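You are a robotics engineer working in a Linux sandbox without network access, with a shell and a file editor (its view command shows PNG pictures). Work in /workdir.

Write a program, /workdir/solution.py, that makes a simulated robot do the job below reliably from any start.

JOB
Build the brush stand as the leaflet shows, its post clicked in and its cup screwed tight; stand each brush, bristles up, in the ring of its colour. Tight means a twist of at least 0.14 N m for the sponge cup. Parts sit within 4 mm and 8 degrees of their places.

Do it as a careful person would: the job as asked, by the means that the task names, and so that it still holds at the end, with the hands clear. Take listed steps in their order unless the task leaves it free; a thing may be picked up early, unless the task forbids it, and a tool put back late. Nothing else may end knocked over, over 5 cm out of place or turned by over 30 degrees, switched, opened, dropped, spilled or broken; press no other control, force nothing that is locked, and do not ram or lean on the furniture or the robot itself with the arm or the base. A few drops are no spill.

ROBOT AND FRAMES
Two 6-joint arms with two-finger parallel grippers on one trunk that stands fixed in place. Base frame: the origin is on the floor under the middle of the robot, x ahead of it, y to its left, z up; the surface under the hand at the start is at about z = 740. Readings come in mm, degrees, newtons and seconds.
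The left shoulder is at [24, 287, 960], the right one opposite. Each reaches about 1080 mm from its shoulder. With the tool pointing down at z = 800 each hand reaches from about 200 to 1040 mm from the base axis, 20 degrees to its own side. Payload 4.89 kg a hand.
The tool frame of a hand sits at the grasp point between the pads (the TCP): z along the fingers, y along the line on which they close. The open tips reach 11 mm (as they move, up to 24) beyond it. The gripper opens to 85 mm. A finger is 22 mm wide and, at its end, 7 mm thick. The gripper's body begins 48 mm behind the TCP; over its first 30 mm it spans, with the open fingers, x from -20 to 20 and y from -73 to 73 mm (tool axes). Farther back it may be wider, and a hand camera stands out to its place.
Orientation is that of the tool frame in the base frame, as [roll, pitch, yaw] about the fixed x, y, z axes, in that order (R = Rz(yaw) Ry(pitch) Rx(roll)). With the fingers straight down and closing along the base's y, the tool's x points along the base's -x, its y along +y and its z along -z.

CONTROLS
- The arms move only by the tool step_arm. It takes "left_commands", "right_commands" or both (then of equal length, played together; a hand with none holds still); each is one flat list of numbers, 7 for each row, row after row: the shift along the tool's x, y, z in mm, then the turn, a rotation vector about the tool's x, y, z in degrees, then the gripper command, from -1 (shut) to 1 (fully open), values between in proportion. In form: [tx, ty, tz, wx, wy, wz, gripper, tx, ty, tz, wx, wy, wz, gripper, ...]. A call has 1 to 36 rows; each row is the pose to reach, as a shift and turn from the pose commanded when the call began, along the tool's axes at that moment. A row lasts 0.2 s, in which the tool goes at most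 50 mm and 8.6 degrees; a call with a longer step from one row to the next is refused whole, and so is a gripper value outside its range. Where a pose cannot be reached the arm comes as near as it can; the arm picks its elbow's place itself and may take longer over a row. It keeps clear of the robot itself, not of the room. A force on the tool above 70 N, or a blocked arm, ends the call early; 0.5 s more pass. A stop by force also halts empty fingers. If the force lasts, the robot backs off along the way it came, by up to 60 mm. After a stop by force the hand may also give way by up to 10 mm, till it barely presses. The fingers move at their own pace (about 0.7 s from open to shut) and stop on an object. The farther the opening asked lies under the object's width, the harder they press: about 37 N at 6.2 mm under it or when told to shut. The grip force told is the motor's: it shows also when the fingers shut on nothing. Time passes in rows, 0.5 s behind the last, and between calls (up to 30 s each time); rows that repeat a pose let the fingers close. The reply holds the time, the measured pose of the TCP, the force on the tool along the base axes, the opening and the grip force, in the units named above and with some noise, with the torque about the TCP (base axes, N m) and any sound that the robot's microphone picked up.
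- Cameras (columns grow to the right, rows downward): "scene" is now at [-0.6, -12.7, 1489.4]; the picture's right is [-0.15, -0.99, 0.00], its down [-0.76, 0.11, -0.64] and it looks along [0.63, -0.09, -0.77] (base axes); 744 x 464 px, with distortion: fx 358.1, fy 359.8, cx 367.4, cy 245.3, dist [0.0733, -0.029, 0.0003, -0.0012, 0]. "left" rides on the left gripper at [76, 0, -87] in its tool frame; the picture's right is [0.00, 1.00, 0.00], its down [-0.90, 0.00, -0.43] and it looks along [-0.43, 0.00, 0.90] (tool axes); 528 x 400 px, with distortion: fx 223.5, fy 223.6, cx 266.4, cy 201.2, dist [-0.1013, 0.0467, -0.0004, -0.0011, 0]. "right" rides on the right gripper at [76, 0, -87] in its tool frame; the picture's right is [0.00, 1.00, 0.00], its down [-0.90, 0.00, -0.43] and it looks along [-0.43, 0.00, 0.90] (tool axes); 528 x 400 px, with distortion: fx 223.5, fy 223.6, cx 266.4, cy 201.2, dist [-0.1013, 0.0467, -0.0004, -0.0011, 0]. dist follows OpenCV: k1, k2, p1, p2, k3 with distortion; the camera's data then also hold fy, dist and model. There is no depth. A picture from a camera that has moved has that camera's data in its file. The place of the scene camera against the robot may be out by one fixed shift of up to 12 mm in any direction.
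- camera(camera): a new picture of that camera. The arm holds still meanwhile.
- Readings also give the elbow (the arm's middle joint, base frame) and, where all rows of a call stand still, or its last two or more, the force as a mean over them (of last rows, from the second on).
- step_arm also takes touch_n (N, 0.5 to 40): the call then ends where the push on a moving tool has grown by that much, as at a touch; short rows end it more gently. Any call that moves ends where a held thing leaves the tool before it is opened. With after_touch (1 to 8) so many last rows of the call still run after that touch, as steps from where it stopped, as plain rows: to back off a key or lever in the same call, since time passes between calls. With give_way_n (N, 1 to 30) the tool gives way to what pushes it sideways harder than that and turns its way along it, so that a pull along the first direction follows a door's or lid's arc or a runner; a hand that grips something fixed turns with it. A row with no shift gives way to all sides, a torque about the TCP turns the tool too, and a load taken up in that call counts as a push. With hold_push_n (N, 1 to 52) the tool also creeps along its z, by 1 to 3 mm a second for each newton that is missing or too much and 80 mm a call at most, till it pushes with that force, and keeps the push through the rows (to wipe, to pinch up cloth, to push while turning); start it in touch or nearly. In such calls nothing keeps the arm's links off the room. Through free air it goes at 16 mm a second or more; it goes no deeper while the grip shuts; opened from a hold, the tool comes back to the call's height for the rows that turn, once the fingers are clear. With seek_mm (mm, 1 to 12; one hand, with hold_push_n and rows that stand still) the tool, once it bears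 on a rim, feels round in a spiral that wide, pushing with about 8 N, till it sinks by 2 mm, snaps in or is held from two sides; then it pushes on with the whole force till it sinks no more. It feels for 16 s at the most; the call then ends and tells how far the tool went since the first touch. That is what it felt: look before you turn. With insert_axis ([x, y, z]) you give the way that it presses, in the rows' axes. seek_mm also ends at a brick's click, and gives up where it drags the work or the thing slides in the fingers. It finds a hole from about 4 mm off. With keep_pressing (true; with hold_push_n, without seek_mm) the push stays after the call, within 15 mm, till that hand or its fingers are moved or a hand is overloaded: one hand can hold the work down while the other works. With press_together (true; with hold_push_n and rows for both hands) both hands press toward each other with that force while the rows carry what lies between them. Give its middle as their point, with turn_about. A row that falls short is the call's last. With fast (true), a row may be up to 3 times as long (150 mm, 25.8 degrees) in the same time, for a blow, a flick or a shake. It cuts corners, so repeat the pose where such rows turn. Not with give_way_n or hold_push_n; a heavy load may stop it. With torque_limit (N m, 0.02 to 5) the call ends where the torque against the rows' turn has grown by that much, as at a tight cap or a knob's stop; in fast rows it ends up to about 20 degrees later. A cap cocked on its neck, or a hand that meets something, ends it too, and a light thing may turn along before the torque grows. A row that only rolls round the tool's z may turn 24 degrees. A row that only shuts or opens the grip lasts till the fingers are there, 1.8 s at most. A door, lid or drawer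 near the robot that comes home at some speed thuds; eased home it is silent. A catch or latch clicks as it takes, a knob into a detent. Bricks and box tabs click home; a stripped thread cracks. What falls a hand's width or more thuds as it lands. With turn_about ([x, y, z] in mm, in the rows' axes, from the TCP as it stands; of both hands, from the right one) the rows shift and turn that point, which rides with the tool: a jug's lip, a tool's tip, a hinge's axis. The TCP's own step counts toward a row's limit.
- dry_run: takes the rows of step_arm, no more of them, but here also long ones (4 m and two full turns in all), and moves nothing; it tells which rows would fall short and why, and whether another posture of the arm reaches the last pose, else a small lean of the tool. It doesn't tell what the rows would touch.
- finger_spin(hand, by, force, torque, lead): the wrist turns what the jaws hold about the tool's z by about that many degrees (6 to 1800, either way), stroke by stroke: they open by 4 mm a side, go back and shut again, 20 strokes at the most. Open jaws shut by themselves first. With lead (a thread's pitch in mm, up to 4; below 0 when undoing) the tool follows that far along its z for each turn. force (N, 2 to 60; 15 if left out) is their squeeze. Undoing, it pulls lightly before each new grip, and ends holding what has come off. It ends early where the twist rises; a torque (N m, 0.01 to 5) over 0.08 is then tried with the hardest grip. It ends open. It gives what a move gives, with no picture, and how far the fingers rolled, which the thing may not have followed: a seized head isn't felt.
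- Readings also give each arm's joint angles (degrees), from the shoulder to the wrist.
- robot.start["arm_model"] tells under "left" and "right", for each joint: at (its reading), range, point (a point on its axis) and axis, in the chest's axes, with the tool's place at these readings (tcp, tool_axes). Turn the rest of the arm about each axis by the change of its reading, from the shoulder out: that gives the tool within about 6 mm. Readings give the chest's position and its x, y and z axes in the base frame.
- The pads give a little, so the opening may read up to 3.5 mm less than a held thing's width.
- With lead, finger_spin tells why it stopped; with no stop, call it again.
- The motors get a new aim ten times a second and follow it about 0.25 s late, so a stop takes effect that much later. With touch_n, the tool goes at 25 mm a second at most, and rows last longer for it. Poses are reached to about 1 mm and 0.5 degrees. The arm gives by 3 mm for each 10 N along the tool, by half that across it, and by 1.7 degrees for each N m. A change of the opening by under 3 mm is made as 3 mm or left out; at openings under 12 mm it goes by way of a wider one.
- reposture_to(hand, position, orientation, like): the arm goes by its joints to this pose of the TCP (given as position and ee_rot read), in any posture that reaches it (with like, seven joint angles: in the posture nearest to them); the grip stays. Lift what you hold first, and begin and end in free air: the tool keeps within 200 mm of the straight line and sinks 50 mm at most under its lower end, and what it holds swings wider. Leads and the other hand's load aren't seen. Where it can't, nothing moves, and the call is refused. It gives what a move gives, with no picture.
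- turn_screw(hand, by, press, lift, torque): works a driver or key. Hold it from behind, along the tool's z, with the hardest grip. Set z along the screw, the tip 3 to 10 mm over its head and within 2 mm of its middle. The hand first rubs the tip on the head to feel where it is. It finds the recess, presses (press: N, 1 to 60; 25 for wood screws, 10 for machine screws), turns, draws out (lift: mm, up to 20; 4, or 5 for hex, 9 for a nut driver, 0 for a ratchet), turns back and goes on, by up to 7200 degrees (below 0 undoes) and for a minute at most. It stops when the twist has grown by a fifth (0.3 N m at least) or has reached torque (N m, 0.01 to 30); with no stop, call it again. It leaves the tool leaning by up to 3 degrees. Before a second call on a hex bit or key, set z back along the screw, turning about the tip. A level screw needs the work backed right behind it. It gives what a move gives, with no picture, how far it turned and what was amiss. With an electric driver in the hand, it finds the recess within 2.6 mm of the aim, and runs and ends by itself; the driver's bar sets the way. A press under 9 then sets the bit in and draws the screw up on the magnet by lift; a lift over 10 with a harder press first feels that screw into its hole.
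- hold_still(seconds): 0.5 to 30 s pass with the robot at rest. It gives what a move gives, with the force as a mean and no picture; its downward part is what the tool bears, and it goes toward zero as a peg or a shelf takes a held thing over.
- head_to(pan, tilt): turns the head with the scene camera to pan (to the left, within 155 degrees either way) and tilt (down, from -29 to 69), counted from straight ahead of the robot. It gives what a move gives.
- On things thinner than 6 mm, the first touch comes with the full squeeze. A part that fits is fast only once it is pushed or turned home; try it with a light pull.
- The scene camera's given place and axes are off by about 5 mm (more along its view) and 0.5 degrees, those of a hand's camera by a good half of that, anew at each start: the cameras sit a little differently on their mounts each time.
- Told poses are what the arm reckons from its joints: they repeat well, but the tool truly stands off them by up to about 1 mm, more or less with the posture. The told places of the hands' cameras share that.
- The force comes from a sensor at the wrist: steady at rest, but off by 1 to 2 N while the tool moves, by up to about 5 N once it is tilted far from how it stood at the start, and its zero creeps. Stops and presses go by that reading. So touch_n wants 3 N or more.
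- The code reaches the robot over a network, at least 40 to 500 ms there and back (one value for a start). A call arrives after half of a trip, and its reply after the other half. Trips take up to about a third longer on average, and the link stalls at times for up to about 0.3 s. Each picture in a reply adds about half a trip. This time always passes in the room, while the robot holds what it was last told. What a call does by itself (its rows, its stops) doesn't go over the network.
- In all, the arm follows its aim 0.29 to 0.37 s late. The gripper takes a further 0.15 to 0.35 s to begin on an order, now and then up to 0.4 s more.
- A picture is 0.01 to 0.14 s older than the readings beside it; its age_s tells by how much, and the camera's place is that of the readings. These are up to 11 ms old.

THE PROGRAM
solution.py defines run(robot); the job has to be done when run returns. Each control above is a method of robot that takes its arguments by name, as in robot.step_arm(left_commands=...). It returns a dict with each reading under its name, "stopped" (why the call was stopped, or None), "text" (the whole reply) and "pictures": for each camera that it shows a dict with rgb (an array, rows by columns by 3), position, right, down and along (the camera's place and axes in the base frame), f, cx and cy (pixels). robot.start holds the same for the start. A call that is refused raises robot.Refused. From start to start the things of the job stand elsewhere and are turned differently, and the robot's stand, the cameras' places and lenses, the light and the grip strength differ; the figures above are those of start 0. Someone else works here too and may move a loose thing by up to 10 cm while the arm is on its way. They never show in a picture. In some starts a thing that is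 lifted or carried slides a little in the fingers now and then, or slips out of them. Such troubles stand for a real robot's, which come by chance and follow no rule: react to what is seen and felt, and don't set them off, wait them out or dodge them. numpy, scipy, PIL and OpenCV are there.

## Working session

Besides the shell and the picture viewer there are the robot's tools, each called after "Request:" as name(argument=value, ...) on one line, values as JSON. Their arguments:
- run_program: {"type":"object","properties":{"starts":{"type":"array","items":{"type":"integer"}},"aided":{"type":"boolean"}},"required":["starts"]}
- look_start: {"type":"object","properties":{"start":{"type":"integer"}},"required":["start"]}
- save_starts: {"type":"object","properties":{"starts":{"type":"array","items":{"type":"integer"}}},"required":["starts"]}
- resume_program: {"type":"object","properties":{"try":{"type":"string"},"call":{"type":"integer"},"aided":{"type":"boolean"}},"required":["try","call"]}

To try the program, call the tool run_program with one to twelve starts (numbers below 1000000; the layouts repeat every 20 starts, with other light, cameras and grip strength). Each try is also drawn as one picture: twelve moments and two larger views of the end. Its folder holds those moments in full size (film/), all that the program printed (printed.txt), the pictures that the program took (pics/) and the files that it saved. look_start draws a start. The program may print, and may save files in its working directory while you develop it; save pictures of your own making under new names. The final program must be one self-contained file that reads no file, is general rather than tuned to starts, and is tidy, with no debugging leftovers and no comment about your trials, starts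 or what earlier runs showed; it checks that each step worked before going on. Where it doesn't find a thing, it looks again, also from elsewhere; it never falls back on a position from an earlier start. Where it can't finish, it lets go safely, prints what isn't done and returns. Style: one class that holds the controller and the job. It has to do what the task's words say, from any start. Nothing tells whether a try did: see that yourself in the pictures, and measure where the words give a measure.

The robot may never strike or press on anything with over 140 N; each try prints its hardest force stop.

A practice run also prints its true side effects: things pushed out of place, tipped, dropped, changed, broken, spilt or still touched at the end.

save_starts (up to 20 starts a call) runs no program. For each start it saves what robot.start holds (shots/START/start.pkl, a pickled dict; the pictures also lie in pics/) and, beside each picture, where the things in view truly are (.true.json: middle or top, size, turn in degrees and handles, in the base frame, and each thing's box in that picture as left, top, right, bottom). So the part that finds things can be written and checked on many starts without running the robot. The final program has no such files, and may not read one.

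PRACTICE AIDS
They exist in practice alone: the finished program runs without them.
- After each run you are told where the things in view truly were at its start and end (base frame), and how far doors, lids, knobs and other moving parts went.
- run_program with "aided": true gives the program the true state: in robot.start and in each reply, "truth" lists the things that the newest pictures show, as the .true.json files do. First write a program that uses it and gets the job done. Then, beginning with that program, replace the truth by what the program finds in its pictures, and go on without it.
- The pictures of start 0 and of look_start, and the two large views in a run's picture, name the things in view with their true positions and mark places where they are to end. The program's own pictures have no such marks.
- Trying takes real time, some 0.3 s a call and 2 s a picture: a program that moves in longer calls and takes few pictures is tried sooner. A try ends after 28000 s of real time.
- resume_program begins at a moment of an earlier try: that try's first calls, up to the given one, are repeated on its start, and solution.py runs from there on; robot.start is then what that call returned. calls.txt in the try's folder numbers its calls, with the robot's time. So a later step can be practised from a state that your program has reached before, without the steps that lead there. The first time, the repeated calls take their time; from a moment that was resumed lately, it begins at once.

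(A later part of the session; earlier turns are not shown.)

```bash
cd /workdir && sed -n 470,930p src/c_class.py
```

```text
            more = islice(self.look_round(hand, name, self.seat(name), from_low=True), 3)
            while not any(shows(one, name) for one in views):
                view = next(more, None)
                if view is None:
                    missing.append(name)
                    break
                views.append(view)
        return missing

    # Handling

    def seat(self, name):
        """Where a thing belongs."""
        if name in BRUSHES:
            return raised(self.poses["disc"] @ pose(ring_place(name)), TABLE + BRUSH_HEIGHTS[0])
        return raised(self.poses["foot"], TABLE + PARTS[name][0])

    def goal(self, name):
        """Where a thing is let go."""
        return shifted(self.seat(name), SLIDE.get(name, 0.0) * Z)

    def choose_grasp(self, hand, name, frame, targets):
        """The best pair of ways to take a thing and to set it down at one of some targets."""
        shape, frames, pairs = SHAPES[name], [frame], []
        if lies(frame) and "sleeve" in name:
            frames.append(frame @ pose(shape.length * Z, turn(X, 180)))
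        holds = holds_for(name, frame, targets[0])
        for frame, (rank, hold) in product(frames, enumerate(holds)):
            any_side = name in BRUSHES or not lies(frame)
            takes = ways_to_hold(hand, name, frame, hold, self.poses, any_side)
            for order, target in enumerate(targets if takes else []):
                puts = ways_to_hold(hand, name, target, hold, self.poses, not lies(target))
                pairs += [(take.cost + put.cost + 0.2 * rank / len(holds) + 0.04 * order, take, put)
                          for take, put in product(takes, puts)
                          if (put.yaw - take.yaw) % shape.alike == 0]
        for _, *ways in sorted(pairs, key=lambda pair: pair[0]):
            if all(self.in_reach(hand, way) for way in ways):
                return ways
        return None

    def in_reach(self, hand, way):
        if way.in_reach is None:
            ready = backed_off(way.tool, READY)
            way.in_reach = bool(self.route(hand, ready, way.tool, shifted(way.tool, 150 * Z),
                                           shifted(ready, 120 * Z)))
        return way.in_reach

    def take(self, hand, name, targets):
        """Grips a thing, looking at it on the way in; gives the target that the grip suits.

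        What is part of the stand, or has been found twice at one spot, may be hidden by then."""
        ways = targets and self.choose_grasp(hand, name, self.poses[name], targets)
        if not ways:
            return None
        take, put = ways
        frame = take.tool @ inverse(take.grasp)
        sure = name in self.done or name in self.clues and apart(name, frame, self.clues[name]) < 6
        self.clues[name] = self.poses[name] = frame
        self.openings[hand] = take.opening
        self.travel(hand, backed_off(take.tool, READY))
        views = []
        for back in (30, 0, None):
            views.append(self.look(hand))
            if not (sure or self.confirm(name, views) and apart(name, frame, self.poses[name]) < 7):
                raise RuntimeError(f"the {name} is not where it was")
            tool = self.poses[name] @ take.grasp
            if back is not None and not self.move(hand, backed_off(tool, back), 8, touch_n=5):
                raise RuntimeError(f"something is in the way to the {name}")
        origin = self.poses.pop(name)
        self.held[hand] = SimpleNamespace(
            name=name, frame=between_pads(name, inverse(self.tool(hand)) @ origin, take.grip),
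            origin=origin, last_view=views[-1], spin=pose(axes=turn(Z, put.yaw - take.yaw)),
            opening=put.opening, fits=gap(targets[0], self.goal(name)) < 1)
        self.grip(hand, EGG_GRIP if name == "egg" else 0)
        if name != "egg" and abs(self.state[hand + "_opening"] - take.width) > 4.5:
            self.release(hand, origin)
            raise RuntimeError(f"the {name} is not gripped as meant")
        return put.tool @ inverse(put.grasp)

    def lift(self, hand, by, along=Z, force=6, step=5.0):
        """Raises the held thing; if it is caught, lets go of it where it is."""
        start, held = self.aims[hand], self.held[hand]
        if not self.shift(hand, by * along, step, touch_n=force):
            self.go(hand, start, 5)
            self.release(hand, start @ held.frame)
            raise RuntimeError(f"the {held.name} does not come up")

    def draw_out(self, hand, frame):
        """Turns a held brush that is wedged in a ring a little upright, and eases it out."""
        ring = (TABLE + BRUSH_HEIGHTS[1] - 3 - frame[2, 3]) / frame[2, 2]
        eased = nudged(frame, (0, 0, 4, 0, -0.3 * tilt_of(frame), 0), ring * Z)
        self.move(hand, eased @ inverse(frame) @ self.aims[hand], 1.0, touch_n=3)
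        self.lift(hand, ring + 10, eased[:3, 2], 4, 1.0)

    def holding_at(self, hand, target, up=0.0):
        """The tool's pose that brings the held thing to a target, or that much over it."""
        held = self.held[hand]
        return shifted(target, up * Z) @ held.spin @ inverse(held.frame)

    def height(self, hand):
        """How high the held thing's underside is over the table."""
        return (self.tool(hand) @ self.held[hand].frame)[2, 3] - TABLE

    def lower(self, hand, height, force=4, step=5.0):
        """Lowers the held thing to a height, or until it touches."""
        return self.shift(hand, (height - self.height(hand)) * Z, step, touch_n=force)

    def hover(self, hand, target, up):
        """Brings the held thing's underside exactly over a target; False if it meets something."""
        self.go(hand, self.holding_at(hand, target, up + 16), 15)
        if not any(self.move(hand, self.holding_at(hand, target, up + 4), 1.0, touch_n=3)
                   for _ in range(2)):
            return False
        for _ in range(2):
            off = (target - self.tool(hand) @ self.held[hand].frame)[:2, 3]
            if np.linalg.norm(off) > 0.45:
                self.shift(hand, np.append(0.8 * off, -2))
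        return True

    def enter_ring(self, hand):
        """Eases a brush's tip through the disc, which bears only a light touch."""
        return any(self.lower(hand, BRUSH_HEIGHTS[1] - 9, 3, 1.0) for _ in range(2))

    def sink(self, hand, name):
        """Lowers the held thing into its place, feeling for the way if it stops early."""
        seat, _, limit = PARTS.get(name, BRUSH_HEIGHTS)
        goal = seat + SLIDE.get(name, -4.0)
        self.lower(hand, goal)
        for _ in range(2):
            if self.height(hand) > limit:
                self.lower(hand, goal, 6, 2.0)
        if self.height(hand) > limit and (name in PARTS or self.height(hand) < 28):
            self.feel(hand, 4 if name in PARTS else 2.5)
            self.lower(hand, goal)
        return self.height(hand) <= limit

    def insert(self, hand, name):
        """Brings the held thing over its place and down into it."""
        seat, entry, _ = PARTS.get(name, BRUSH_HEIGHTS)
        over = entry + 25 + SAG * (name in LONG)
        for attempt, aside in enumerate((0, 0, 2.2, -2.2)):
            self.travel(hand, self.holding_at(hand, self.seat(name), over - seat))
            view = self.look(hand)
            self.check_grip(hand, view, attempt > 0)
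            self.check_stand(hand, view)
            target = shifted(self.seat(name), aside * np.cross(self.aims[hand][:3, 1], Z))
            if (self.hover(hand, target, entry - seat + 4)
                    and (name in PARTS or self.enter_ring(hand)) and self.sink(hand, name)):
                return
            self.unload(hand)
            self.lift(hand, entry + 25 - self.height(hand))
            if self.post_popped:
                break
        raise RuntimeError(f"the {name} does not go in")

    def click(self, hand):
        """Presses the post home and tries it with a light pull."""
        for force in (20, 28):
            self.shift(hand, -22 * Z, 1.0, touch_n=force)
            self.unload(hand)
            self.shift(hand, 3 * Z)
            if self.load(hand) < -3:
                self.unload(hand)
                return
        raise RuntimeError("the post does not click in")

    def spin(self, hand, by, **options):
        """Turns the held thing along its thread; tells whether it has come to a firm stop."""
        reply = self.call("finger_spin", hand=hand, by=by, lead=np.copysign(PITCH, by), **options)
        self.aims[hand] = self.tool(hand)
        self.screwed += np.copysign(reply["fingers rolled"], by)
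        return "rose to the torque" in (reply["stopped"] or "")

    def screw(self, hand):
        """Spins the cup down until it is tight. If that is too early, it sits askew."""
        stops = any(self.spin(hand, 720, torque=TIGHT) for _ in range(4))
        if stops and self.screwed > 720:
            return
        if stops:
            self.spin(hand, -self.screwed - 180)
        self.screwed = 0.0
        self.grip(hand, 0)
        raise RuntimeError("the cup does not get tight")

    def release(self, hand, place):
        """Lets go of the held thing at a place and backs away from it."""
        held, self.held[hand] = self.held[hand], None
        self.poses[held.name] = place
        self.grip(hand, held.opening)
        self.go(hand, backed_off(self.aims[hand], READY), 20)

    def put_down(self, hand, place):
        """Sets the held thing down at a place away from the stand."""
        self.travel(hand, self.holding_at(hand, place, 45))
        self.lower(hand, place[2, 3] - TABLE - 3, 3, 2.0)
        if self.height(hand) > place[2, 3] - TABLE + 8 and not lies(place):
            self.feel(hand, 4)
            self.lower(hand, place[2, 3] - TABLE - 3, 3, 2.0)
        self.release(hand, place)

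    def put_back(self, hand):
        self.lift(hand, 16)
        self.held[hand].spin = pose()
        self.put_down(hand, self.held[hand].origin)

    def free_places(self, hand, name, tilt):
        """Poses on the emptiest parts of the board from which a thing is easily fitted.

        The post may also lie on the foot, which is bare until then."""
        spots = carry(self.poses["board"], [(x, y, 16) for x in (0, -60, 60) for y in (0, -45, 45)])
        spin = 0
        if name == "post":
            spots, spin = [*spots, carry(self.poses["foot"], 22 * Z)], spin_of(self.poses[name])
        others = [other for other in ORDER if other in self.poses and other != name]

        def room(place):
            skin = carry(place, SHAPES[name].skin)
            return min([70] + [distance_to(one, self.poses[one], skin).min() for one in others])

        places = [resting(name, spot, spot[2], yaw, tilt, spin) for spot in spots
                  for yaw in ((60, -60, 0, 120, -120, 180) if tilt else (0,))]
        places = sorted(places, key=lambda place: -room(place))[:12 if tilt else 2]
        return [place for place in places
                if room(place) > 5 and self.choose_grasp(hand, name, place, [self.goal(name)])]

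    def pick_up(self, hand, name, targets):
        """Takes a thing and lifts it, out of a hole along its own axis; gives the target for it."""
        def sticks_in(holder):
            shaft = carry(frame, np.arange(10, 80, 3)[:, None] * Z)
            return distance_to(holder, self.poses[holder], shaft).min() < -1

        frame, target = self.poses[name], self.take(hand, name, targets)
        if target is None:
            return None
        if name in PARTS:
            self.lift(hand, 16, Z if lies(frame) else frame[:3, 2])
        elif "disc" in self.done and sticks_in("disc"):
            self.draw_out(hand, frame)
        else:
            self.lift(hand, 70, frame[:3, 2] if sticks_in("block") else Z)
        return target

    def set_aside(self, hand, name, tilt=None):
        """Moves a thing to a free place on the board, if there is a way."""
        if tilt is None:
            tilts = SHAPES[name].tilts + (0,) * (name not in BRUSHES)
            tilt = min(tilts, key=lambda one: abs(one - tilt_of(self.poses[name])))
        place = self.pick_up(hand, name, self.free_places(hand, name, tilt))
        if place is not None:
            self.put_down(hand, place)
        return place is not None

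    def make_room(self, hand, name):
        """Sets aside the small loose thing that is nearest to this one, if it is close."""
        centre = carry(self.poses[name], [middle_of(name)])
        rooms = {other: distance_to(other, self.poses[other], centre)[0] for other in ORDER
                 if other in self.poses and other not in (name, "post", "disc", *self.done)}
        return any((other in self.in_block() or self.study(hand, other))
                   and self.set_aside(hand, other) for other in sorted(rooms, key=rooms.get)
                   if rooms[other] < (110 if name in BRUSHES else 60))

    def fetch(self, hand, name):
        """Takes a thing so that it can be fitted, setting it down more handily first if need be."""
        for _ in range(6):
            if name not in self.in_block():
                if not (name in self.poses and self.study(hand, name) or self.find(hand, name)):
                    raise RuntimeError(f"the {name} was not found")
            if name == "cup" and lies(self.poses[name]):
                if self.set_aside(hand, name, 0):
                    continue
            elif self.pick_up(hand, name, [self.goal(name)]) is not None:
                return
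            awkward = lies(self.poses[name]) or name in BRUSHES
            if not (awkward and self.set_aside(hand, name) or self.make_room(hand, name)):
                break
        raise RuntimeError(f"there is no free way to take the {name}")

    # The job

    def is_seated(self, name, frame):
        """Whether a thing that is let go at a pose, if that is known, ends in its place."""
        seat, below = self.seat(name), PARTS[name][1] if name in PARTS else BRUSH_HEIGHTS[2]
        return (frame is not None and gap(raised(frame, seat[2, 3]), seat) < 6
                and frame[2, 3] < TABLE + below)

    def install(self, hand, name):
        """Gets one thing into its place on the stand, from wherever it is now."""
        fasten = {"post": self.click, "cup": self.screw}.get(name)
        if self.held[hand]:
            self.insert(hand, name)
        elif not self.is_seated(name, self.poses.get(name)):
            self.fetch(hand, name)
            self.insert(hand, name)
        elif fasten and self.take(hand, name, [self.seat(name)]) is None:
            raise RuntimeError(f"there is no free way to the {name}")
        if self.held[hand]:
            if fasten:
                fasten(hand)
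            self.release(hand, self.seat(name))
        self.done.append(name)
        view = self.look(hand)
        self.follow_stand(view)
        if self.unseen(hand, [name], view):
            self.miss(name)
            raise RuntimeError(f"the {name} is not seen in its place")
        if name == "egg":
            self.right_egg(hand)

    def right_egg(self, hand):
        """Looks at the egg in the cup from round about, and sets it in anew while it leans."""
        for limit in (5, 6.5, 8):
            seat = self.seat("egg")
            views = list(islice(self.look_round(hand, "egg", seat, from_low=True), 3))
            frame = fit_egg(self.free_of(views, ["cup"]), seat)
            if tilt_of(frame) < limit:
                return
            self.done.remove("egg")
            self.poses["egg"] = frame
            if limit == 8 or self.pick_up(hand, "egg", [seat]) is None:
                raise RuntimeError("the egg leans in the cup")
            self.insert(hand, "egg")
            self.release(hand, self.seat("egg"))
            self.done.append("egg")

    def miss(self, name):
        self.done.remove(name)
        self.clues[name] = self.poses.pop(name)

    def get_clear(self, hand):
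        """Takes a hand away from where a step has failed, and notes what it has lost."""
        held = self.held[hand]
        if held and self.still_holds(hand):
            self.unload(hand)
            self.lift(hand, 16)
        elif held:
            self.held[hand], self.clues[held.name] = None, self.tool(hand) @ held.frame
            if self.is_seated(held.name, self.clues[held.name]):
                self.poses[held.name] = self.seat(held.name)
            elif gap(self.clues[held.name], held.origin) < 25:
                self.poses[held.name] = held.origin
            self.shift(hand, 60 * Z, 30)
        else:
            self.move(hand, backed_off(self.aims[hand], READY), 20)
        self.park(hand)
        if not self.held[hand]:
            self.grip(hand, OPEN)

    def press_home(self, hand):
        """Clicks the post in again, by the cup on its top."""
        if self.take(hand, "cup", [self.seat("cup")]) is None:
            raise RuntimeError("there is no free way to the cup")
        try:
            self.click(hand)
            self.post_popped = False
        finally:
            self.release(hand, self.seat("cup"))

    def review_stand(self, hand):
        """Finds the stand anew, and mends it if the post has come out."""
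        self.find_stand(hand)
        if self.post_popped and "cup" in self.done:
            self.press_home(hand)
        self.park(hand)

    def recover(self, hand, name, in_doubt):
        """Gets the hand clear after a step has failed, and looks at everything anew."""
        self.get_clear(hand)
        self.review_stand(OTHER[hand])
        if self.held[hand] or self.is_seated(name, self.poses.get(name)) and not in_doubt:
            return
        if name in PARTS:
            self.find_parts(hand)
        else:
            self.find_brushes(hand, self.in_block())
        if name in self.poses and not in_doubt and (name in BRUSHES or self.study(hand, name)):
            return
        if not self.unseen(hand, [name], self.look(hand)):
            self.poses[name] = self.seat(name)
        elif name in BRUSHES and not self.find(hand, name):
            self.find_brushes(hand, self.in_block() + [name])

    def persist(self, hand, name):
        """Tries a step until it works; a grip that has failed twice is given up for a new one."""
        for attempt in range(5):
            try:
                held = self.held[hand]
                if held and self.still_holds(hand) and (attempt in (2, 4) or not held.fits):
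                    self.put_back(hand)
                if attempt or self.post_popped:
                    self.recover(hand, name, attempt == 3)
                self.park(OTHER[hand], LOOKOUT if name == "disc" else PARKING)
                self.install(hand, name)
                return True
            except RuntimeError as trouble:
                print(f"Trouble: {trouble}.")
        self.let_go(hand)
        return False

    def build(self):
        """Follows the leaflet, and then makes sure that nothing loose has gone from the stand.

        One brush that neither hand gets at may wait until the others are out of its way."""
        for _ in range(3):
            waiting = False
            for name in ORDER:
                hands = HANDS if name in PARTS else HANDS[::-1]
                if name not in self.done and not any(self.persist(hand, name) for hand in hands):
                    if waiting or name in PARTS:
                        raise RuntimeError(f"the {name} could not be put in its place")
                    waiting = True
            if self.post_popped:
                self.park("right")
                self.review_stand("left")
            self.park("left")
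            self.park("right", LOOKOUT)
            loose = [name for name in self.done if name == "egg" or name in BRUSHES]
            for name in self.unseen("right", loose, self.look("right")):
                self.miss(name)
            self.park("right")
            if len(self.done) == len(ORDER):
                return

    def let_go(self, hand):
        """Frees a hand and takes it out of the way."""
        try:
            if self.held[hand] and self.still_holds(hand):
                self.put_back(hand)
            self.get_clear(hand)
        except RuntimeError:
            if self.held[hand] and self.still_holds(hand):
                self.lower(hand, 0, 3, 2.0)
                self.release(hand, self.tool(hand) @ self.held[hand].frame)

    def run(self):
        try:
            self.survey()
            self.build()
        except (RuntimeError, ValueError) as trouble:
            print(f"Stopped: {trouble}.")
            for hand in HANDS if self.clues else ():
                with suppress(RuntimeError):
                    self.let_go(hand)
        missing = [name for name in ORDER if name not in self.done]
        if missing:
            print(f"Not in place: {', '.join(missing)}.")
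        if self.post_popped:
            print("The post is no longer clicked in.")
        if not missing and not self.post_popped:
            print("The stand is built and every brush stands in its ring.")


def run(robot):
    BrushStand(robot).run()
```

```bash
cd /workdir && cat dev/e18.py && cat dev/wrap.py && cat build.sh && diff src_037/c_class.py src/c_class.py | head -200
```

```text
# forced troubles: an early brush dropped over the block, one wedged in its ring, and a popped post
LIMIT = 4200
def _experiment(job):
    rng = np.random.default_rng(int(job.robot.start['pictures']['scene']['rgb'].sum()) % 100000)
    first = str(rng.choice(BRUSH_ORDER[:2])); drops = {first: int(rng.integers(2, 6))}
    wedge, popper = [[str(n)] for n in rng.choice(BRUSH_ORDER[2:], 2, replace=False)]
    st = SimpleNamespace(rows=0)
    play0, call0, hover0, sink0, persist0 = job.play, job.call, job.hover, job.sink, job.persist
    class Enough(Exception): pass
    def call(control, **kw):
        if job.state['t'] > LIMIT and not any(job.held.values()): raise Enough('time')
        return call0(control, **kw)
    def play(hand, poses, **o):
        held = job.held[hand]
        if held and held.name in drops and job.tag.startswith('insert'):
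            k = drops[held.name] - st.rows; st.rows += len(poses)
            if k < len(poses) or o:
                k = max(0, min(k, len(poses) - 1)); drops.pop(held.name); st.rows = 0
                rows = job.commands(hand, poses + [poses[-1]] * 5)
                for i in range(k, len(poses) + 5): rows[hand + '_commands'][7 * i + 6] = 2 * (SHAPES[held.name].width + 28) / OPEN - 1
                job.call('step_arm', **rows); job.aims[hand] = job.tool(hand)
                job.say('DROP', held.name, 'tip at', (poses[k] @ held.frame)[:3, 3])
                return play0(hand, [job.aims[hand]] * 2)
        return play0(hand, poses, **o)
    def hover(hand, target, up):
        name = job.held[hand].name
        if name in popper:
            popper.clear(); out = (target - job.poses['disc'])[:3, 3] * (1, 1, 0) / 60
            hover0(hand, shifted(target, 16 * out), up); job.lower(hand, 50, 14, 1.0); job.say('DROP POP', name, job.post_popped); return False
        return hover0(hand, target, up)
    def sink(hand, name):
        if name in wedge:
            wedge.clear(); job.lower(hand, 27); f = job.tool(hand) @ job.held[hand].frame; a = rng.uniform(-1.2, 1.2)
            out = turn(Z, np.degrees(a)) @ ((f - job.poses['disc'])[:3, 3] * (1, 1, 0) / 60)
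            p = f[:3, 3] + 34 * Z; R = pose(p, turn(np.cross(Z, out), 19)) @ pose(-p)
            job.move(hand, R @ job.aims[hand], 1.0, touch_n=4); job.clues[name] = R @ f
            job.release(hand, R @ f); job.poses.pop(name); job.say('DROP WEDGE', name); raise RuntimeError('wedged')
        return sink0(hand, name)
    def persist(hand, name):
        t0 = job.state['t']; ok = persist0(hand, name)
        if name in BRUSHES: job.say('RESULT', hand, name, 'ok' if ok else 'FAIL', '%.0f s' % (job.state['t'] - t0))
        return ok
    job.play, job.call, job.hover, job.sink, job.persist = play, call, hover, sink, persist
    import builtins
    globals()['print'] = lambda *a, **k: None if not k and str(a[0]).startswith('Trouble') else builtins.print(*a, **k)
    try: job.run()
    except Enough as e: print('END', e, len(job.done))

# ---- development wrapper
import pickle as _pk, time as _time, traceback as _tb, os as _os
np.set_printoptions(precision=1, suppress=True, linewidth=200)
_TN = {'post': 'gold post', 'disc': 'guide disc', 'cup': 'sponge cup', 'egg': 'blending egg', 'foot': 'marble foot', 'board': 'parts board', 'block': 'brush block'}
_job = []
class Dev(BrushStand):
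    def __init__(self, robot):
        super().__init__(robot); self.lf = open('log.txt', 'w'); self.n = 0; self.t0 = _time.time(); self.depth = 0; self.truth = {}; self.tag = ''
        self.note(robot.start)
    def note(self, r):
        for t in r.get('truth', []) or []: self.truth[t['name']] = (t, self.state['t'])
    def say(self, *a):
        print('%6.1f' % self.state['t'], ' ' * self.depth, *a, file=self.lf, flush=True)
    def call(self, control, **kw):
        r = super().call(control, **kw); self.note(r)
        ex = [l[:170] for l in r['text'].split('\n') if l.startswith(('heard', 'fingers', 'felt', 'seek', 'went'))]
        h = self.h = 'left' if 'left_commands' in kw else 'right' if 'right_commands' in kw else kw.get('hand', getattr(self, 'h', 'left'))
        o = {k: v for k, v in kw.items() if 'commands' not in k and k != 'insert_axis'}
        if control not in ('camera', 'dry_run'):
            S = self.state
            self.say('.', control[:4], h[0], np.array(S[h + '_position']), tool_angles(h, self.tool(h)), 'F', np.array(S[h + '_contact_force']), 'g', S[h + '_opening'], S[h + '_grasp_force'], o or '', (r['stopped'] or '').replace('the force on the tool changed by as much as was asked; the commanded pose now lies on the row', 'TOUCH' + ' ' * 99)[:110].strip(), ex or '')
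            if 'seek_mm' in kw or control == 'finger_spin': self.say('   ', [l[:300] for l in r['text'].split('\n') if not l.startswith(('t:', 'left_', 'right_', 'chest', 'head'))])
        return r
    def view(self, camera, picture):
        self.n += 1
        _os.makedirs('v', exist_ok=True)
        pic = dict(picture); pic['rgb'] = cv2.imencode('.png', np.ascontiguousarray(picture['rgb']))[1]
        _pk.dump({'pic': pic, 'read': {k: v for k, v in self.state.items() if k not in ('pictures', 'text', 'arm_model')}, 'mount': self.mounts[camera], 'gain': self.gains[camera], 'camera': camera, 'poses': dict(self.poses), 'done': list(self.done), 'tag': self.tag,
                  'truth': {k: v[0] for k, v in self.truth.items() if self.state['t'] - v[1] < 1}, 'held': {h: v and (v.name, v.frame) for h, v in self.held.items()}}, open('v/%03d.pkl' % self.n, 'wb'))
        self.say('* view', self.n, camera)
        self.last = super().view(camera, picture); return self.last
    def err(self, name, frame=None):
        frame = self.poses.get(name) if frame is None else frame
        if frame is None: return 'none'
        t = [v for k, v in self.truth.items() if k == _TN.get(name, name) or (name in BRUSHES and k.startswith(name + ' '))]
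        c = carry(frame, middle_of(name) + (4 * X if name in ('foot', 'disc') else 0))
        out = '%s %s yaw %.1f tilt %.1f' % (name, c, yaw_of(frame), tilt_of(frame))
        if t: out += ' | err %s yaw %.1f tilt %s%s' % (c - t[0][0]['centre'], t[0][0]['yaw'] + 90, t[0][0]['tilt'], ' (old)' if self.state['t'] - t[0][1] > 3 else '')
        return out
def _trace(name):
    inner = getattr(BrushStand, name, None)
    if inner is None: return
    def outer(self, *a, **k):
        sa = [x for x in a if isinstance(x, (str, int, float)) or (isinstance(x, list) and x and isinstance(x[0], str))]
        old = self.tag; self.tag = name + ' ' + ' '.join(map(str, sa)); self.say('>', name, *sa); self.depth += 1; t = _time.process_time()
        h0 = name == 'check_grip' and self.held[a[0]].frame
        try:
            r = inner(self, *a, **k)
        except Exception as e:
            self.depth -= 1; self.tag = old; self.say('!', name, repr(e)); raise
        self.depth -= 1; self.tag = old
        names = [x for x in sa if isinstance(x, str) and x in SHAPES] + [y for x in sa if isinstance(x, list) for y in x]
        if name in ('find_stand', 'check_stand'): names = ['foot'] + ['disc'] * ('disc' in self.done)
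        if name == 'find_brushes': names = ['block']
        if name == 'check_grip' and self.held[a[0]]:
            h = self.held[a[0]]; self.say('  held', h.frame[:3, 3], h.frame[:3, 2] * 57.3, self.err(h.name, self.tool(a[0]) @ h.frame))
            if gap(h0, h.frame) > 0: self.say('  CORRECTED', h.name, (self.tool(a[0]) @ (h.frame - h0))[:3, 3], 'turn %.1f' % angle_between(h0, h.frame), 'was', self.err(h.name, self.tool(a[0]) @ h0).split('|')[-1])
        if name == 'unseen': self.say('  score', [(n, round(float(likeness([a[2]], self.shown(n, self.seat(n)), self.seat(n))), 2)) for n in a[1]]); names = []
        if name == 'sightings': self.say('  ', [(round(float(s), 2), np.round(carry(f, middle_of(n))).astype(int).tolist(), int(tilt_of(f))) for s, n, f in r]); return r
        if name == 'choose_grasp': self.say('  ', [(round(w.cost, 2), tool_angles(a[0], w.tool), w.opening) for w in r or []]); names = []; 
        self.say("<", name, r if isinstance(r, (bool, np.bool_, float, list)) and name != "choose_grasp" else '', 'cpu %.1f' % (_time.process_time() - t), *[('\n' + ' ' * 12 if len(names) > 1 else '') + self.err(n) for n in names if n in self.poses])
        return r
    setattr(Dev, name, outer)
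for _n in 'calibrate sightings search find measure find_stand locate find_brushes find_parts install take choose_grasp insert check_grip check_stand click screw release unseen recover put_down put_back press_home let_go study pin_down fetch set_aside make_room right_egg draw_out'.split(): _trace(_n)
def _experiment(job): job.run()
def run(robot):
    global _lk
    job = Dev(robot); _job[:] = [job]
    try: _experiment(job)
    except Exception:
        job.say(_tb.format_exc()); print(_tb.format_exc()[-90:])
    _pk.dump({k: getattr(job, k) for k in ('poses', 'done', 'mounts', 'openings')}, open('end.pkl', 'wb'))
    print('real %.0f cpu %.0f' % (_time.time() - job.t0, _time.process_time()))
_fit_egg = fit_egg
def fit_egg(views, seat):
    f = _fit_egg(views, seat); _job[0].say('EGG', len(views), _job[0].err('egg', f)); return f
#!/bin/bash
cd /workdir
cat src/a_head.py src/b_see.py src/c_class.py > solution.py
if [ -n "$1" ]; then cat dev/wrap.py >> solution.py; fi
if [ -n "$2" ]; then cat dev/$2.py >> solution.py; fi
python3 -m py_compile solution.py && wc -l solution.py
322c322
<         frame = self.poses[name]
---
>         frame, last = self.poses[name], views[-1:]
324c324
<         score, near = climb(views[-1:], name, level_moves(name, frame), (3, 3, 3)[:2 + turns])
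---
>         score, near = climb(last, name, level_moves(name, frame), (3, 3, 3)[:2 + turns])
328,329c328,329
<         elif gap(near, frame) > 5:
<             frame, views = near, views[-1:]
---
>         elif gap(near, frame) > 5 and evidence(last, name, near) > evidence(last, name, frame):
>             frame, views = near, last
518c518,520
<         """Grips a thing, looking at it on the way in; gives the target that the grip suits."""
---
>         """Grips a thing, looking at it on the way in; gives the target that the grip suits.
> 
>         What is part of the stand, or has been found twice at one spot, may be hidden by then."""
523c525,527
<         self.clues[name] = self.poses[name] = take.tool @ inverse(take.grasp)
---
>         frame = take.tool @ inverse(take.grasp)
>         sure = name in self.done or name in self.clues and apart(name, frame, self.clues[name]) < 6
>         self.clues[name] = self.poses[name] = frame
529c533
<             if not self.confirm(name, views) or gap(self.poses[name] @ take.grasp, take.tool) > 7:
---
>             if not (sure or self.confirm(name, views) and apart(name, frame, self.poses[name]) < 7):
545c549
<     def lift(self, hand, by, along=Z):
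---
>     def lift(self, hand, by, along=Z, force=6, step=5.0):
548c552
<         if not self.shift(hand, by * along, touch_n=6):
---
>         if not self.shift(hand, by * along, step, touch_n=force):
552a557,563
>     def draw_out(self, hand, frame):
>         """Turns a held brush that is wedged in a ring a little upright, and eases it out."""
>         ring = (TABLE + BRUSH_HEIGHTS[1] - 3 - frame[2, 3]) / frame[2, 2]
>         eased = nudged(frame, (0, 0, 4, 0, -0.3 * tilt_of(frame), 0), ring * Z)
>         self.move(hand, eased @ inverse(frame) @ self.aims[hand], 1.0, touch_n=3)
>         self.lift(hand, ring + 10, eased[:3, 2], 4, 1.0)
> 
685c696,700
<         """Takes a thing and lifts it, a brush along its own axis; gives the target for it."""
---
>         """Takes a thing and lifts it, out of a hole along its own axis; gives the target for it."""
>         def sticks_in(holder):
>             shaft = carry(frame, np.arange(10, 80, 3)[:, None] * Z)
>             return distance_to(holder, self.poses[holder], shaft).min() < -1
> 
687,688c702,709
<         if target is not None:
<             self.lift(hand, 70 if name in BRUSHES else 16, Z if lies(frame) else frame[:3, 2])
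---
>         if target is None:
>             return None
>         if name in PARTS:
>             self.lift(hand, 16, Z if lies(frame) else frame[:3, 2])
>         elif "disc" in self.done and sticks_in("disc"):
>             self.draw_out(hand, frame)
>         else:
>             self.lift(hand, 70, frame[:3, 2] if sticks_in("block") else Z)
702c723
<         """Sets aside a small loose part that is next to a thing, if there is one."""
---
>         """Sets aside the small loose thing that is nearest to this one, if it is close."""
704,707c725,729
<         near = [other for other in PARTS
<                 if other in self.poses and other not in (name, "post", "disc", *self.done)
<                 and distance_to(other, self.poses[other], centre) < 60]
<         return any(self.study(hand, other) and self.set_aside(hand, other) for other in near)
---
>         rooms = {other: distance_to(other, self.poses[other], centre)[0] for other in ORDER
>                  if other in self.poses and other not in (name, "post", "disc", *self.done)}
>         return any((other in self.in_block() or self.study(hand, other))
>                    and self.set_aside(hand, other) for other in sorted(rooms, key=rooms.get)
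>                    if rooms[other] < (110 if name in BRUSHES else 60))
711c733
<         for _ in range(4):
---
>         for _ in range(6):
804a827,833
>     def review_stand(self, hand):
>         """Finds the stand anew, and mends it if the post has come out."""
>         self.find_stand(hand)
>         if self.post_popped and "cup" in self.done:
>             self.press_home(hand)
>         self.park(hand)
> 
808,811c837
<         self.find_stand(OTHER[hand])
<         if self.post_popped and "cup" in self.done:
<             self.press_home(OTHER[hand])
<         self.park(OTHER[hand])
---
>         self.review_stand(OTHER[hand])
853a880,882
>             if self.post_popped:
>                 self.park("right")
>                 self.review_stand("left")
```

```bash
cd /workdir && awk '$1>=905 && $1<=990' runs/040_start271/log.txt | cut -c1-230 | head -120
```

```text
 908.7    . step r [623.8  15.9 907.5] [-0.2 45.2  0.1] F [0.7 1.5 1.5] g 11.2 40.3 {'touch_n': 3}  
 914.6    . step r [623.4  16.1 887.6] [-0.4 45.3  0.4] F [-0.4  2.2  6.3] g 11.2 40.1 {'touch_n': 14}  ['heard: pop']
 914.6    DROP POP teal True
 915.8    . hold r [623.4  16.1 887.5] [-0.4 45.3  0.4] F [-0.4  1.7  6.1] g 11.2 40.0 {'seconds': 0.5}  
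 917.2    . step r [623.7  16.3 888.1] [-0.3 45.2  0.2] F [-0.4  1.8  3.3] g 11.2 39.6   
 918.4    . hold r [623.4  16.2 888.3] [-0.3 45.2  0.2] F [-0.4  1.3  2.7] g 11.2 39.5 {'seconds': 0.5}  
 919.8    . step r [623.5  16.3 889.3] [-0.2 45.2  0.1] F [0.1 0.9 1.6] g 11.2 40.2   
 921.0    . hold r [623.5  16.3 889.4] [-0.2 45.2  0.1] F [-0.1  0.9  1.6] g 11.2 40.3 {'seconds': 0.5}  
 922.5    . step r [623.5  16.3 889.4] [-0.2 45.2  0.1] F [0.4 1.  1.8] g 11.2 39.8   
 923.6    . hold r [623.5  16.3 889.4] [-0.2 45.2  0.1] F [0.1 1.1 1.8] g 11.2 39.9 {'seconds': 0.5}  
 925.1    . step r [623.2  16.4 890.5] [-0.2 45.2  0.1] F [0.3 0.8 1.4] g 11.2 39.9   
 927.8    . step r [623.7  16.2 924.6] [-0.2 45.2  0.1] F [1.1 1.2 0.9] g 11.2 39.6 {'touch_n': 6}  
 927.8   ! insert RuntimeError('the teal does not go in')
 927.8  ! install RuntimeError('the teal does not go in')
 927.8  > recover right teal False
 928.9   . hold r [623.7  16.2 924.6] [-0.2 45.2  0.1] F [0.6 1.2 1.5] g 11.2 39.9 {'seconds': 0.5}  
 930.4   . step r [623.8  16.3 925.8] [-0.2 45.2  0.1] F [0.3 1.  0.7] g 11.2 39.3   
 931.5   . hold r [623.8  16.3 925.7] [-0.2 45.2  0.1] F [0.4 1.1 1. ] g 11.2 39.8 {'seconds': 0.5}  
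 933.6   . step r [623.9  16.3 941.4] [-0.2 45.2  0.1] F [0.8 0.7 0.5] g 11.2 39.5 {'touch_n': 6}  
 935.5   . step r [ 624.    16.4 1019.7] [-0.2 45.2  0.1] F [0.3 0.  0.6] g 11.2 40.0   
 939.5   . step r [ 573. -610. 1021.] [85.2 25.1 -0.1] F [ 1.1  0.2 -0.1] g 11.2 40.1   
 941.0   . step r [ 573.  -609.2 1020.3] [85.2 25.  -0.1] F [ 0.9 -0.7  0.5] g 11.2 39.4   
 941.0   > find_stand left
 942.8    . step l [ 571.3  510.  1024.3] [-84.9  24.9  -0.2] F [ 1.8 -0.1 -0.3] g 63.6 0.0   
 946.7    . step l [ 666.4  -43.9 1023.1] [-40.    9.7   0.1] F [ 1.1  0.8 -0.3] g 63.6 0.1   
 948.1    . step l [ 665.5  -43.9 1024.3] [-40.   10.1  -0.3] F [0.8 0.7 0.3] g 63.6 0.0   
 948.1    * view 113 left
 951.9    . step l [ 664.2  -53.4 1024.4] [20.1  9.9 -0.1] F [0.2 0.3 0.2] g 63.6 0.0   
 951.9    * view 114 left
 951.9    > locate disc ['foot', 'post', 'black sleeve', 'gold sleeve', 'cup', 'egg', 'purple', 'green', 'yellow', 'red']
 951.9    < locate  cpu 1.0 
 951.9   < find_stand  cpu 1.2 
 951.9   > press_home left
 951.9    > take left cup
 951.9     > choose_grasp left cup
 951.9        [(np.float64(0.87), array([44.8, -0. ,  0. ]), 65), (np.float64(0.87), array([44.8, -0. ,  0. ]), 65)]
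 951.9     < choose_grasp  cpu 0.7
 956.5     . step l [ 670.4  -50.4 1024.5] [44.8 -0.2 -0.3] F [0.6 0.2 1.1] g 63.6 0.1   
 958.1     . step l [670.6 -50.6 956.1] [44.8 -0.2 -0.3] F [ 0.4 -0.2  0.5] g 63.6 0.0   
 958.1     * view 115 left
 961.0     . step l [670.7 -50.4 921.8] [44.8 -0.2 -0.3] F [ 0.8 -0.3  0.6] g 63.6 0.0 {'touch_n': 5}  
 961.0     * view 116 left
 963.6     . step l [670.4 -50.7 891.6] [44.8 -0.2 -0.3] F [0.9 0.8 1.1] g 63.6 0.1 {'touch_n': 5}  
 963.6     * view 117 left
 966.0     . step l [670.4 -50.8 891.9] [44.8 -0.1 -0.3] F [0.7 0.8 3.6] g 40.5 39.4   
 966.0    < take  cpu 0.8
 966.0    > click left
 969.6     . step l [671.2 -51.3 890.4] [44.8 -0.1 -0.5] F [0.8 0.3 1.6] g 40.5 40.1 {'touch_n': 20} stopped in row 15 (left hand): TOUCH 
 970.8     . hold l [670.4 -51.1 890.4] [44.8 -0.  -0.5] F [1.7 0.7 0.4] g 40.5 39.9 {'seconds': 0.5}  
 972.3     . step l [669.7 -51.2 892.5] [44.8 -0.  -0.5] F [ 0.9  0.2 -1.2] g 40.5 39.3   
 973.5     . hold l [669.7 -51.2 892.7] [44.8 -0.1 -0.5] F [ 1.   0.4 -0.9] g 40.5 39.6 {'seconds': 0.5}  
 978.1     . step l [670.4 -51.6 889.7] [44.8 -0.  -0.8] F [3.2 0.3 1.4] g 40.5 39.9 {'touch_n': 28} stopped in row 20 (left hand): TOUCH 
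 979.3     . hold l [670.3 -51.7 889.7] [44.8 -0.  -0.7] F [3.2 0.5 0.6] g 40.5 38.5 {'seconds': 0.5}  
 980.7     . step l [670.1 -51.6 892.3] [44.8 -0.1 -0.6] F [ 1.9 -1.  -0.1] g 40.5 39.1   
 981.9     . hold l [670.1 -51.5 892.3] [44.8 -0.1 -0.6] F [ 2.1 -1.  -0.6] g 40.5 39.9 {'seconds': 0.5}  
 981.9    ! click RuntimeError('the post does not click in')
 981.9    > release left
 983.8     . step l [669.  -51.7 892.5] [44.8 -0.2 -0.1] F [1.2 0.1 0.2] g 64.9 0.1   
 985.9     . step l [669.2 -51.  957.8] [44.8 -0.1 -0.1] F [1.  0.1 0.4] g 64.9 0.1   
 985.9    < release  cpu 0.0
 985.9   ! press_home RuntimeError('the post does not click in')
 985.9  ! recover RuntimeError('the post does not click in')
 985.9  > put_back right
 987.9   . step r [ 572.9 -609.4 1036.5] [85.2 25.  -0.1] F [ 0.4 -0.5 -0.5] g 11.2 40.2 {'touch_n': 6}  
 987.9   > put_down right
```

```bash
cd /workdir && for s in 263 264 268 269 270 271 272 273; do echo == $s; grep -n "heard" runs/040_start$s/log.txt | cut -c1-200 | head -8; done; grep -n "press_home" runs/040_start272/log.txt | head; grep -n "press_home" runs/040_start270/log.txt | tail -5
```

```text
== 263
129: 117.5    . step l [672.  -49.5 836.9] [-0.  -0.1 -0.1] F [0.1 0.5 1.7] g 13.9 28.4 {'touch_n': 20} stopped in row 11 (left hand): TOUCH ['heard: snap']
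562: 615.9    . step r [ 657.8 -376.8 1049.4] [90.  45.1  0.1] F [-0.1 -0.3 -1.5] g 43.7 0.0   ['heard: thud']
2936:3502.6    . step r [623.1  15.7 887.4] [-0.3 44.8  0.3] F [-0.4  0.2  6.8] g 11.3 29.1 {'touch_n': 14}  ['heard: pop']
== 264
130: 107.0    . step l [672.6 -50.1 836.3] [-0.2  0.1 -0.2] F [ 0.2 -0.4  1.7] g 14.0 30.3 {'touch_n': 20} stopped in row 14 (left hand): TOUCH ['heard: snap']
612: 611.8    . step r [ 663.8 -344.9 1050.4] [90.2 45.  -0.2] F [-1.9 -1.4  0.6] g 43.6 0.2   ['heard: thud']
2361:2464.9    . step r [727.5  11.2 888.2] [-74.4  44.7   0.2] F [3.7 1.6 4.4] g 11.2 29.8 {'touch_n': 14}  ['heard: pop']
== 268
129: 105.1    . step l [671.6   0.4 836.3] [-0. -0.  0.] F [0.4 0.3 1.9] g 13.9 32.0 {'touch_n': 20} stopped in row 10 (left hand): TOUCH ['heard: snap']
1307:1192.9    . step r [636.5 -76.4 888.8] [104.5  45.3   0.4] F [0.1 0.7 7.4] g 11.3 31.7 {'touch_n': 14}  ['heard: pop']
== 269
133: 125.4    . step l [522.2 -49.7 836.2] [-0.2  0.3 -0.1] F [ 2.6 -1.4  1. ] g 13.9 28.9 {'touch_n': 20} stopped in row 14 (left hand): TOUCH ['heard: snap']
1653:1721.2    . step r [ 537.9 -135.5  885.7] [91.9 45.1 -0.4] F [-0.9 -2.6  8.6] g 14.5 28.9 {'touch_n': 14}  ['heard: pop']
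== 270
131: 116.7    . step l [520.7 -99.9 823.4] [-0.2  0.2 -0.2] F [-0.2  2.6 18.1] g 14.0 22.1 {'touch_n': 20}  ['heard: snap']
662: 682.8    . step r [ 501.2 -406.4 1050.4] [74.7 44.9  0.1] F [ 2.9 -0.9 -1.6] g 44.5 0.1   ['heard: thud']
1610:1591.7    . step r [ 449.  -135.1  885.3] [88.5 45.  -0.1] F [ 2.1 -3.2 11. ] g 13.1 21.4 {'touch_n': 14}  ['heard: pop']
== 271
129:  99.1    . step l [671.  -49.9 836.4] [-0.  -0.1 -0. ] F [ 0.2 -0.4  0.6] g 13.9 40.0 {'touch_n': 20} stopped in row 11 (left hand): TOUCH ['heard: snap']
1011: 914.6    . step r [623.4  16.1 887.6] [-0.4 45.3  0.4] F [-0.4  2.2  6.3] g 11.2 40.1 {'touch_n': 14}  ['heard: pop']
== 272
129:  90.6    . step l [570.9 -49.9 838.2] [-0.2 -0.  -0.1] F [-0.1 -0.4  0.9] g 14.0 32.0 {'touch_n': 20} stopped in row 11 (left hand): TOUCH ['heard: snap']
630: 544.2    . step r [ 538.9 -296.  1051.3] [74.7 34.8  0.3] F [ 1.8  0.5 -1. ] g 39.6 0.1   ['heard: thud']
1039: 861.1    . step r [521.8  16.2 888.3] [ 0.5 45.4  0.1] F [0.4 2.1 6.4] g 11.6 31.7 {'touch_n': 14}  ['heard: pop']
== 273
131:  92.5    . step l [622.  -49.6 836.6] [0.3 0.3 0.2] F [-1.6  4.3  1.3] g 14.1 35.7 {'touch_n': 20} stopped in row 12 (left hand): TOUCH ['heard: snap']
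567: 514.0    . step r [ 600.3 -361.7 1049.5] [90.  45.  -0.2] F [-0.4  0.2  0.1] g 43.7 0.0   ['heard: thud']
2319:1899.1    . step r [677.    9.6 887.6] [-74.7  45.1   0.4] F [0.7 1.6 5.9] g 12.2 35.9 {'touch_n': 14}  ['heard: pop']
1076: 888.5   > press_home left
1110: 928.9   ! press_home RuntimeError('the post does not click in')
1160: 987.5   > press_home left
1194:1027.3   ! press_home RuntimeError('the post does not click in')
1223:1043.3   > press_home left
1262:1089.3   < press_home  cpu 0.8
2227:2238.3   ! press_home RuntimeError('the post does not click in')
2259:2255.5   > press_home left
2301:2321.1   ! press_home RuntimeError('the post does not click in')
2332:2336.8   > press_home left
2371:2393.4   < press_home  cpu 0.9
```

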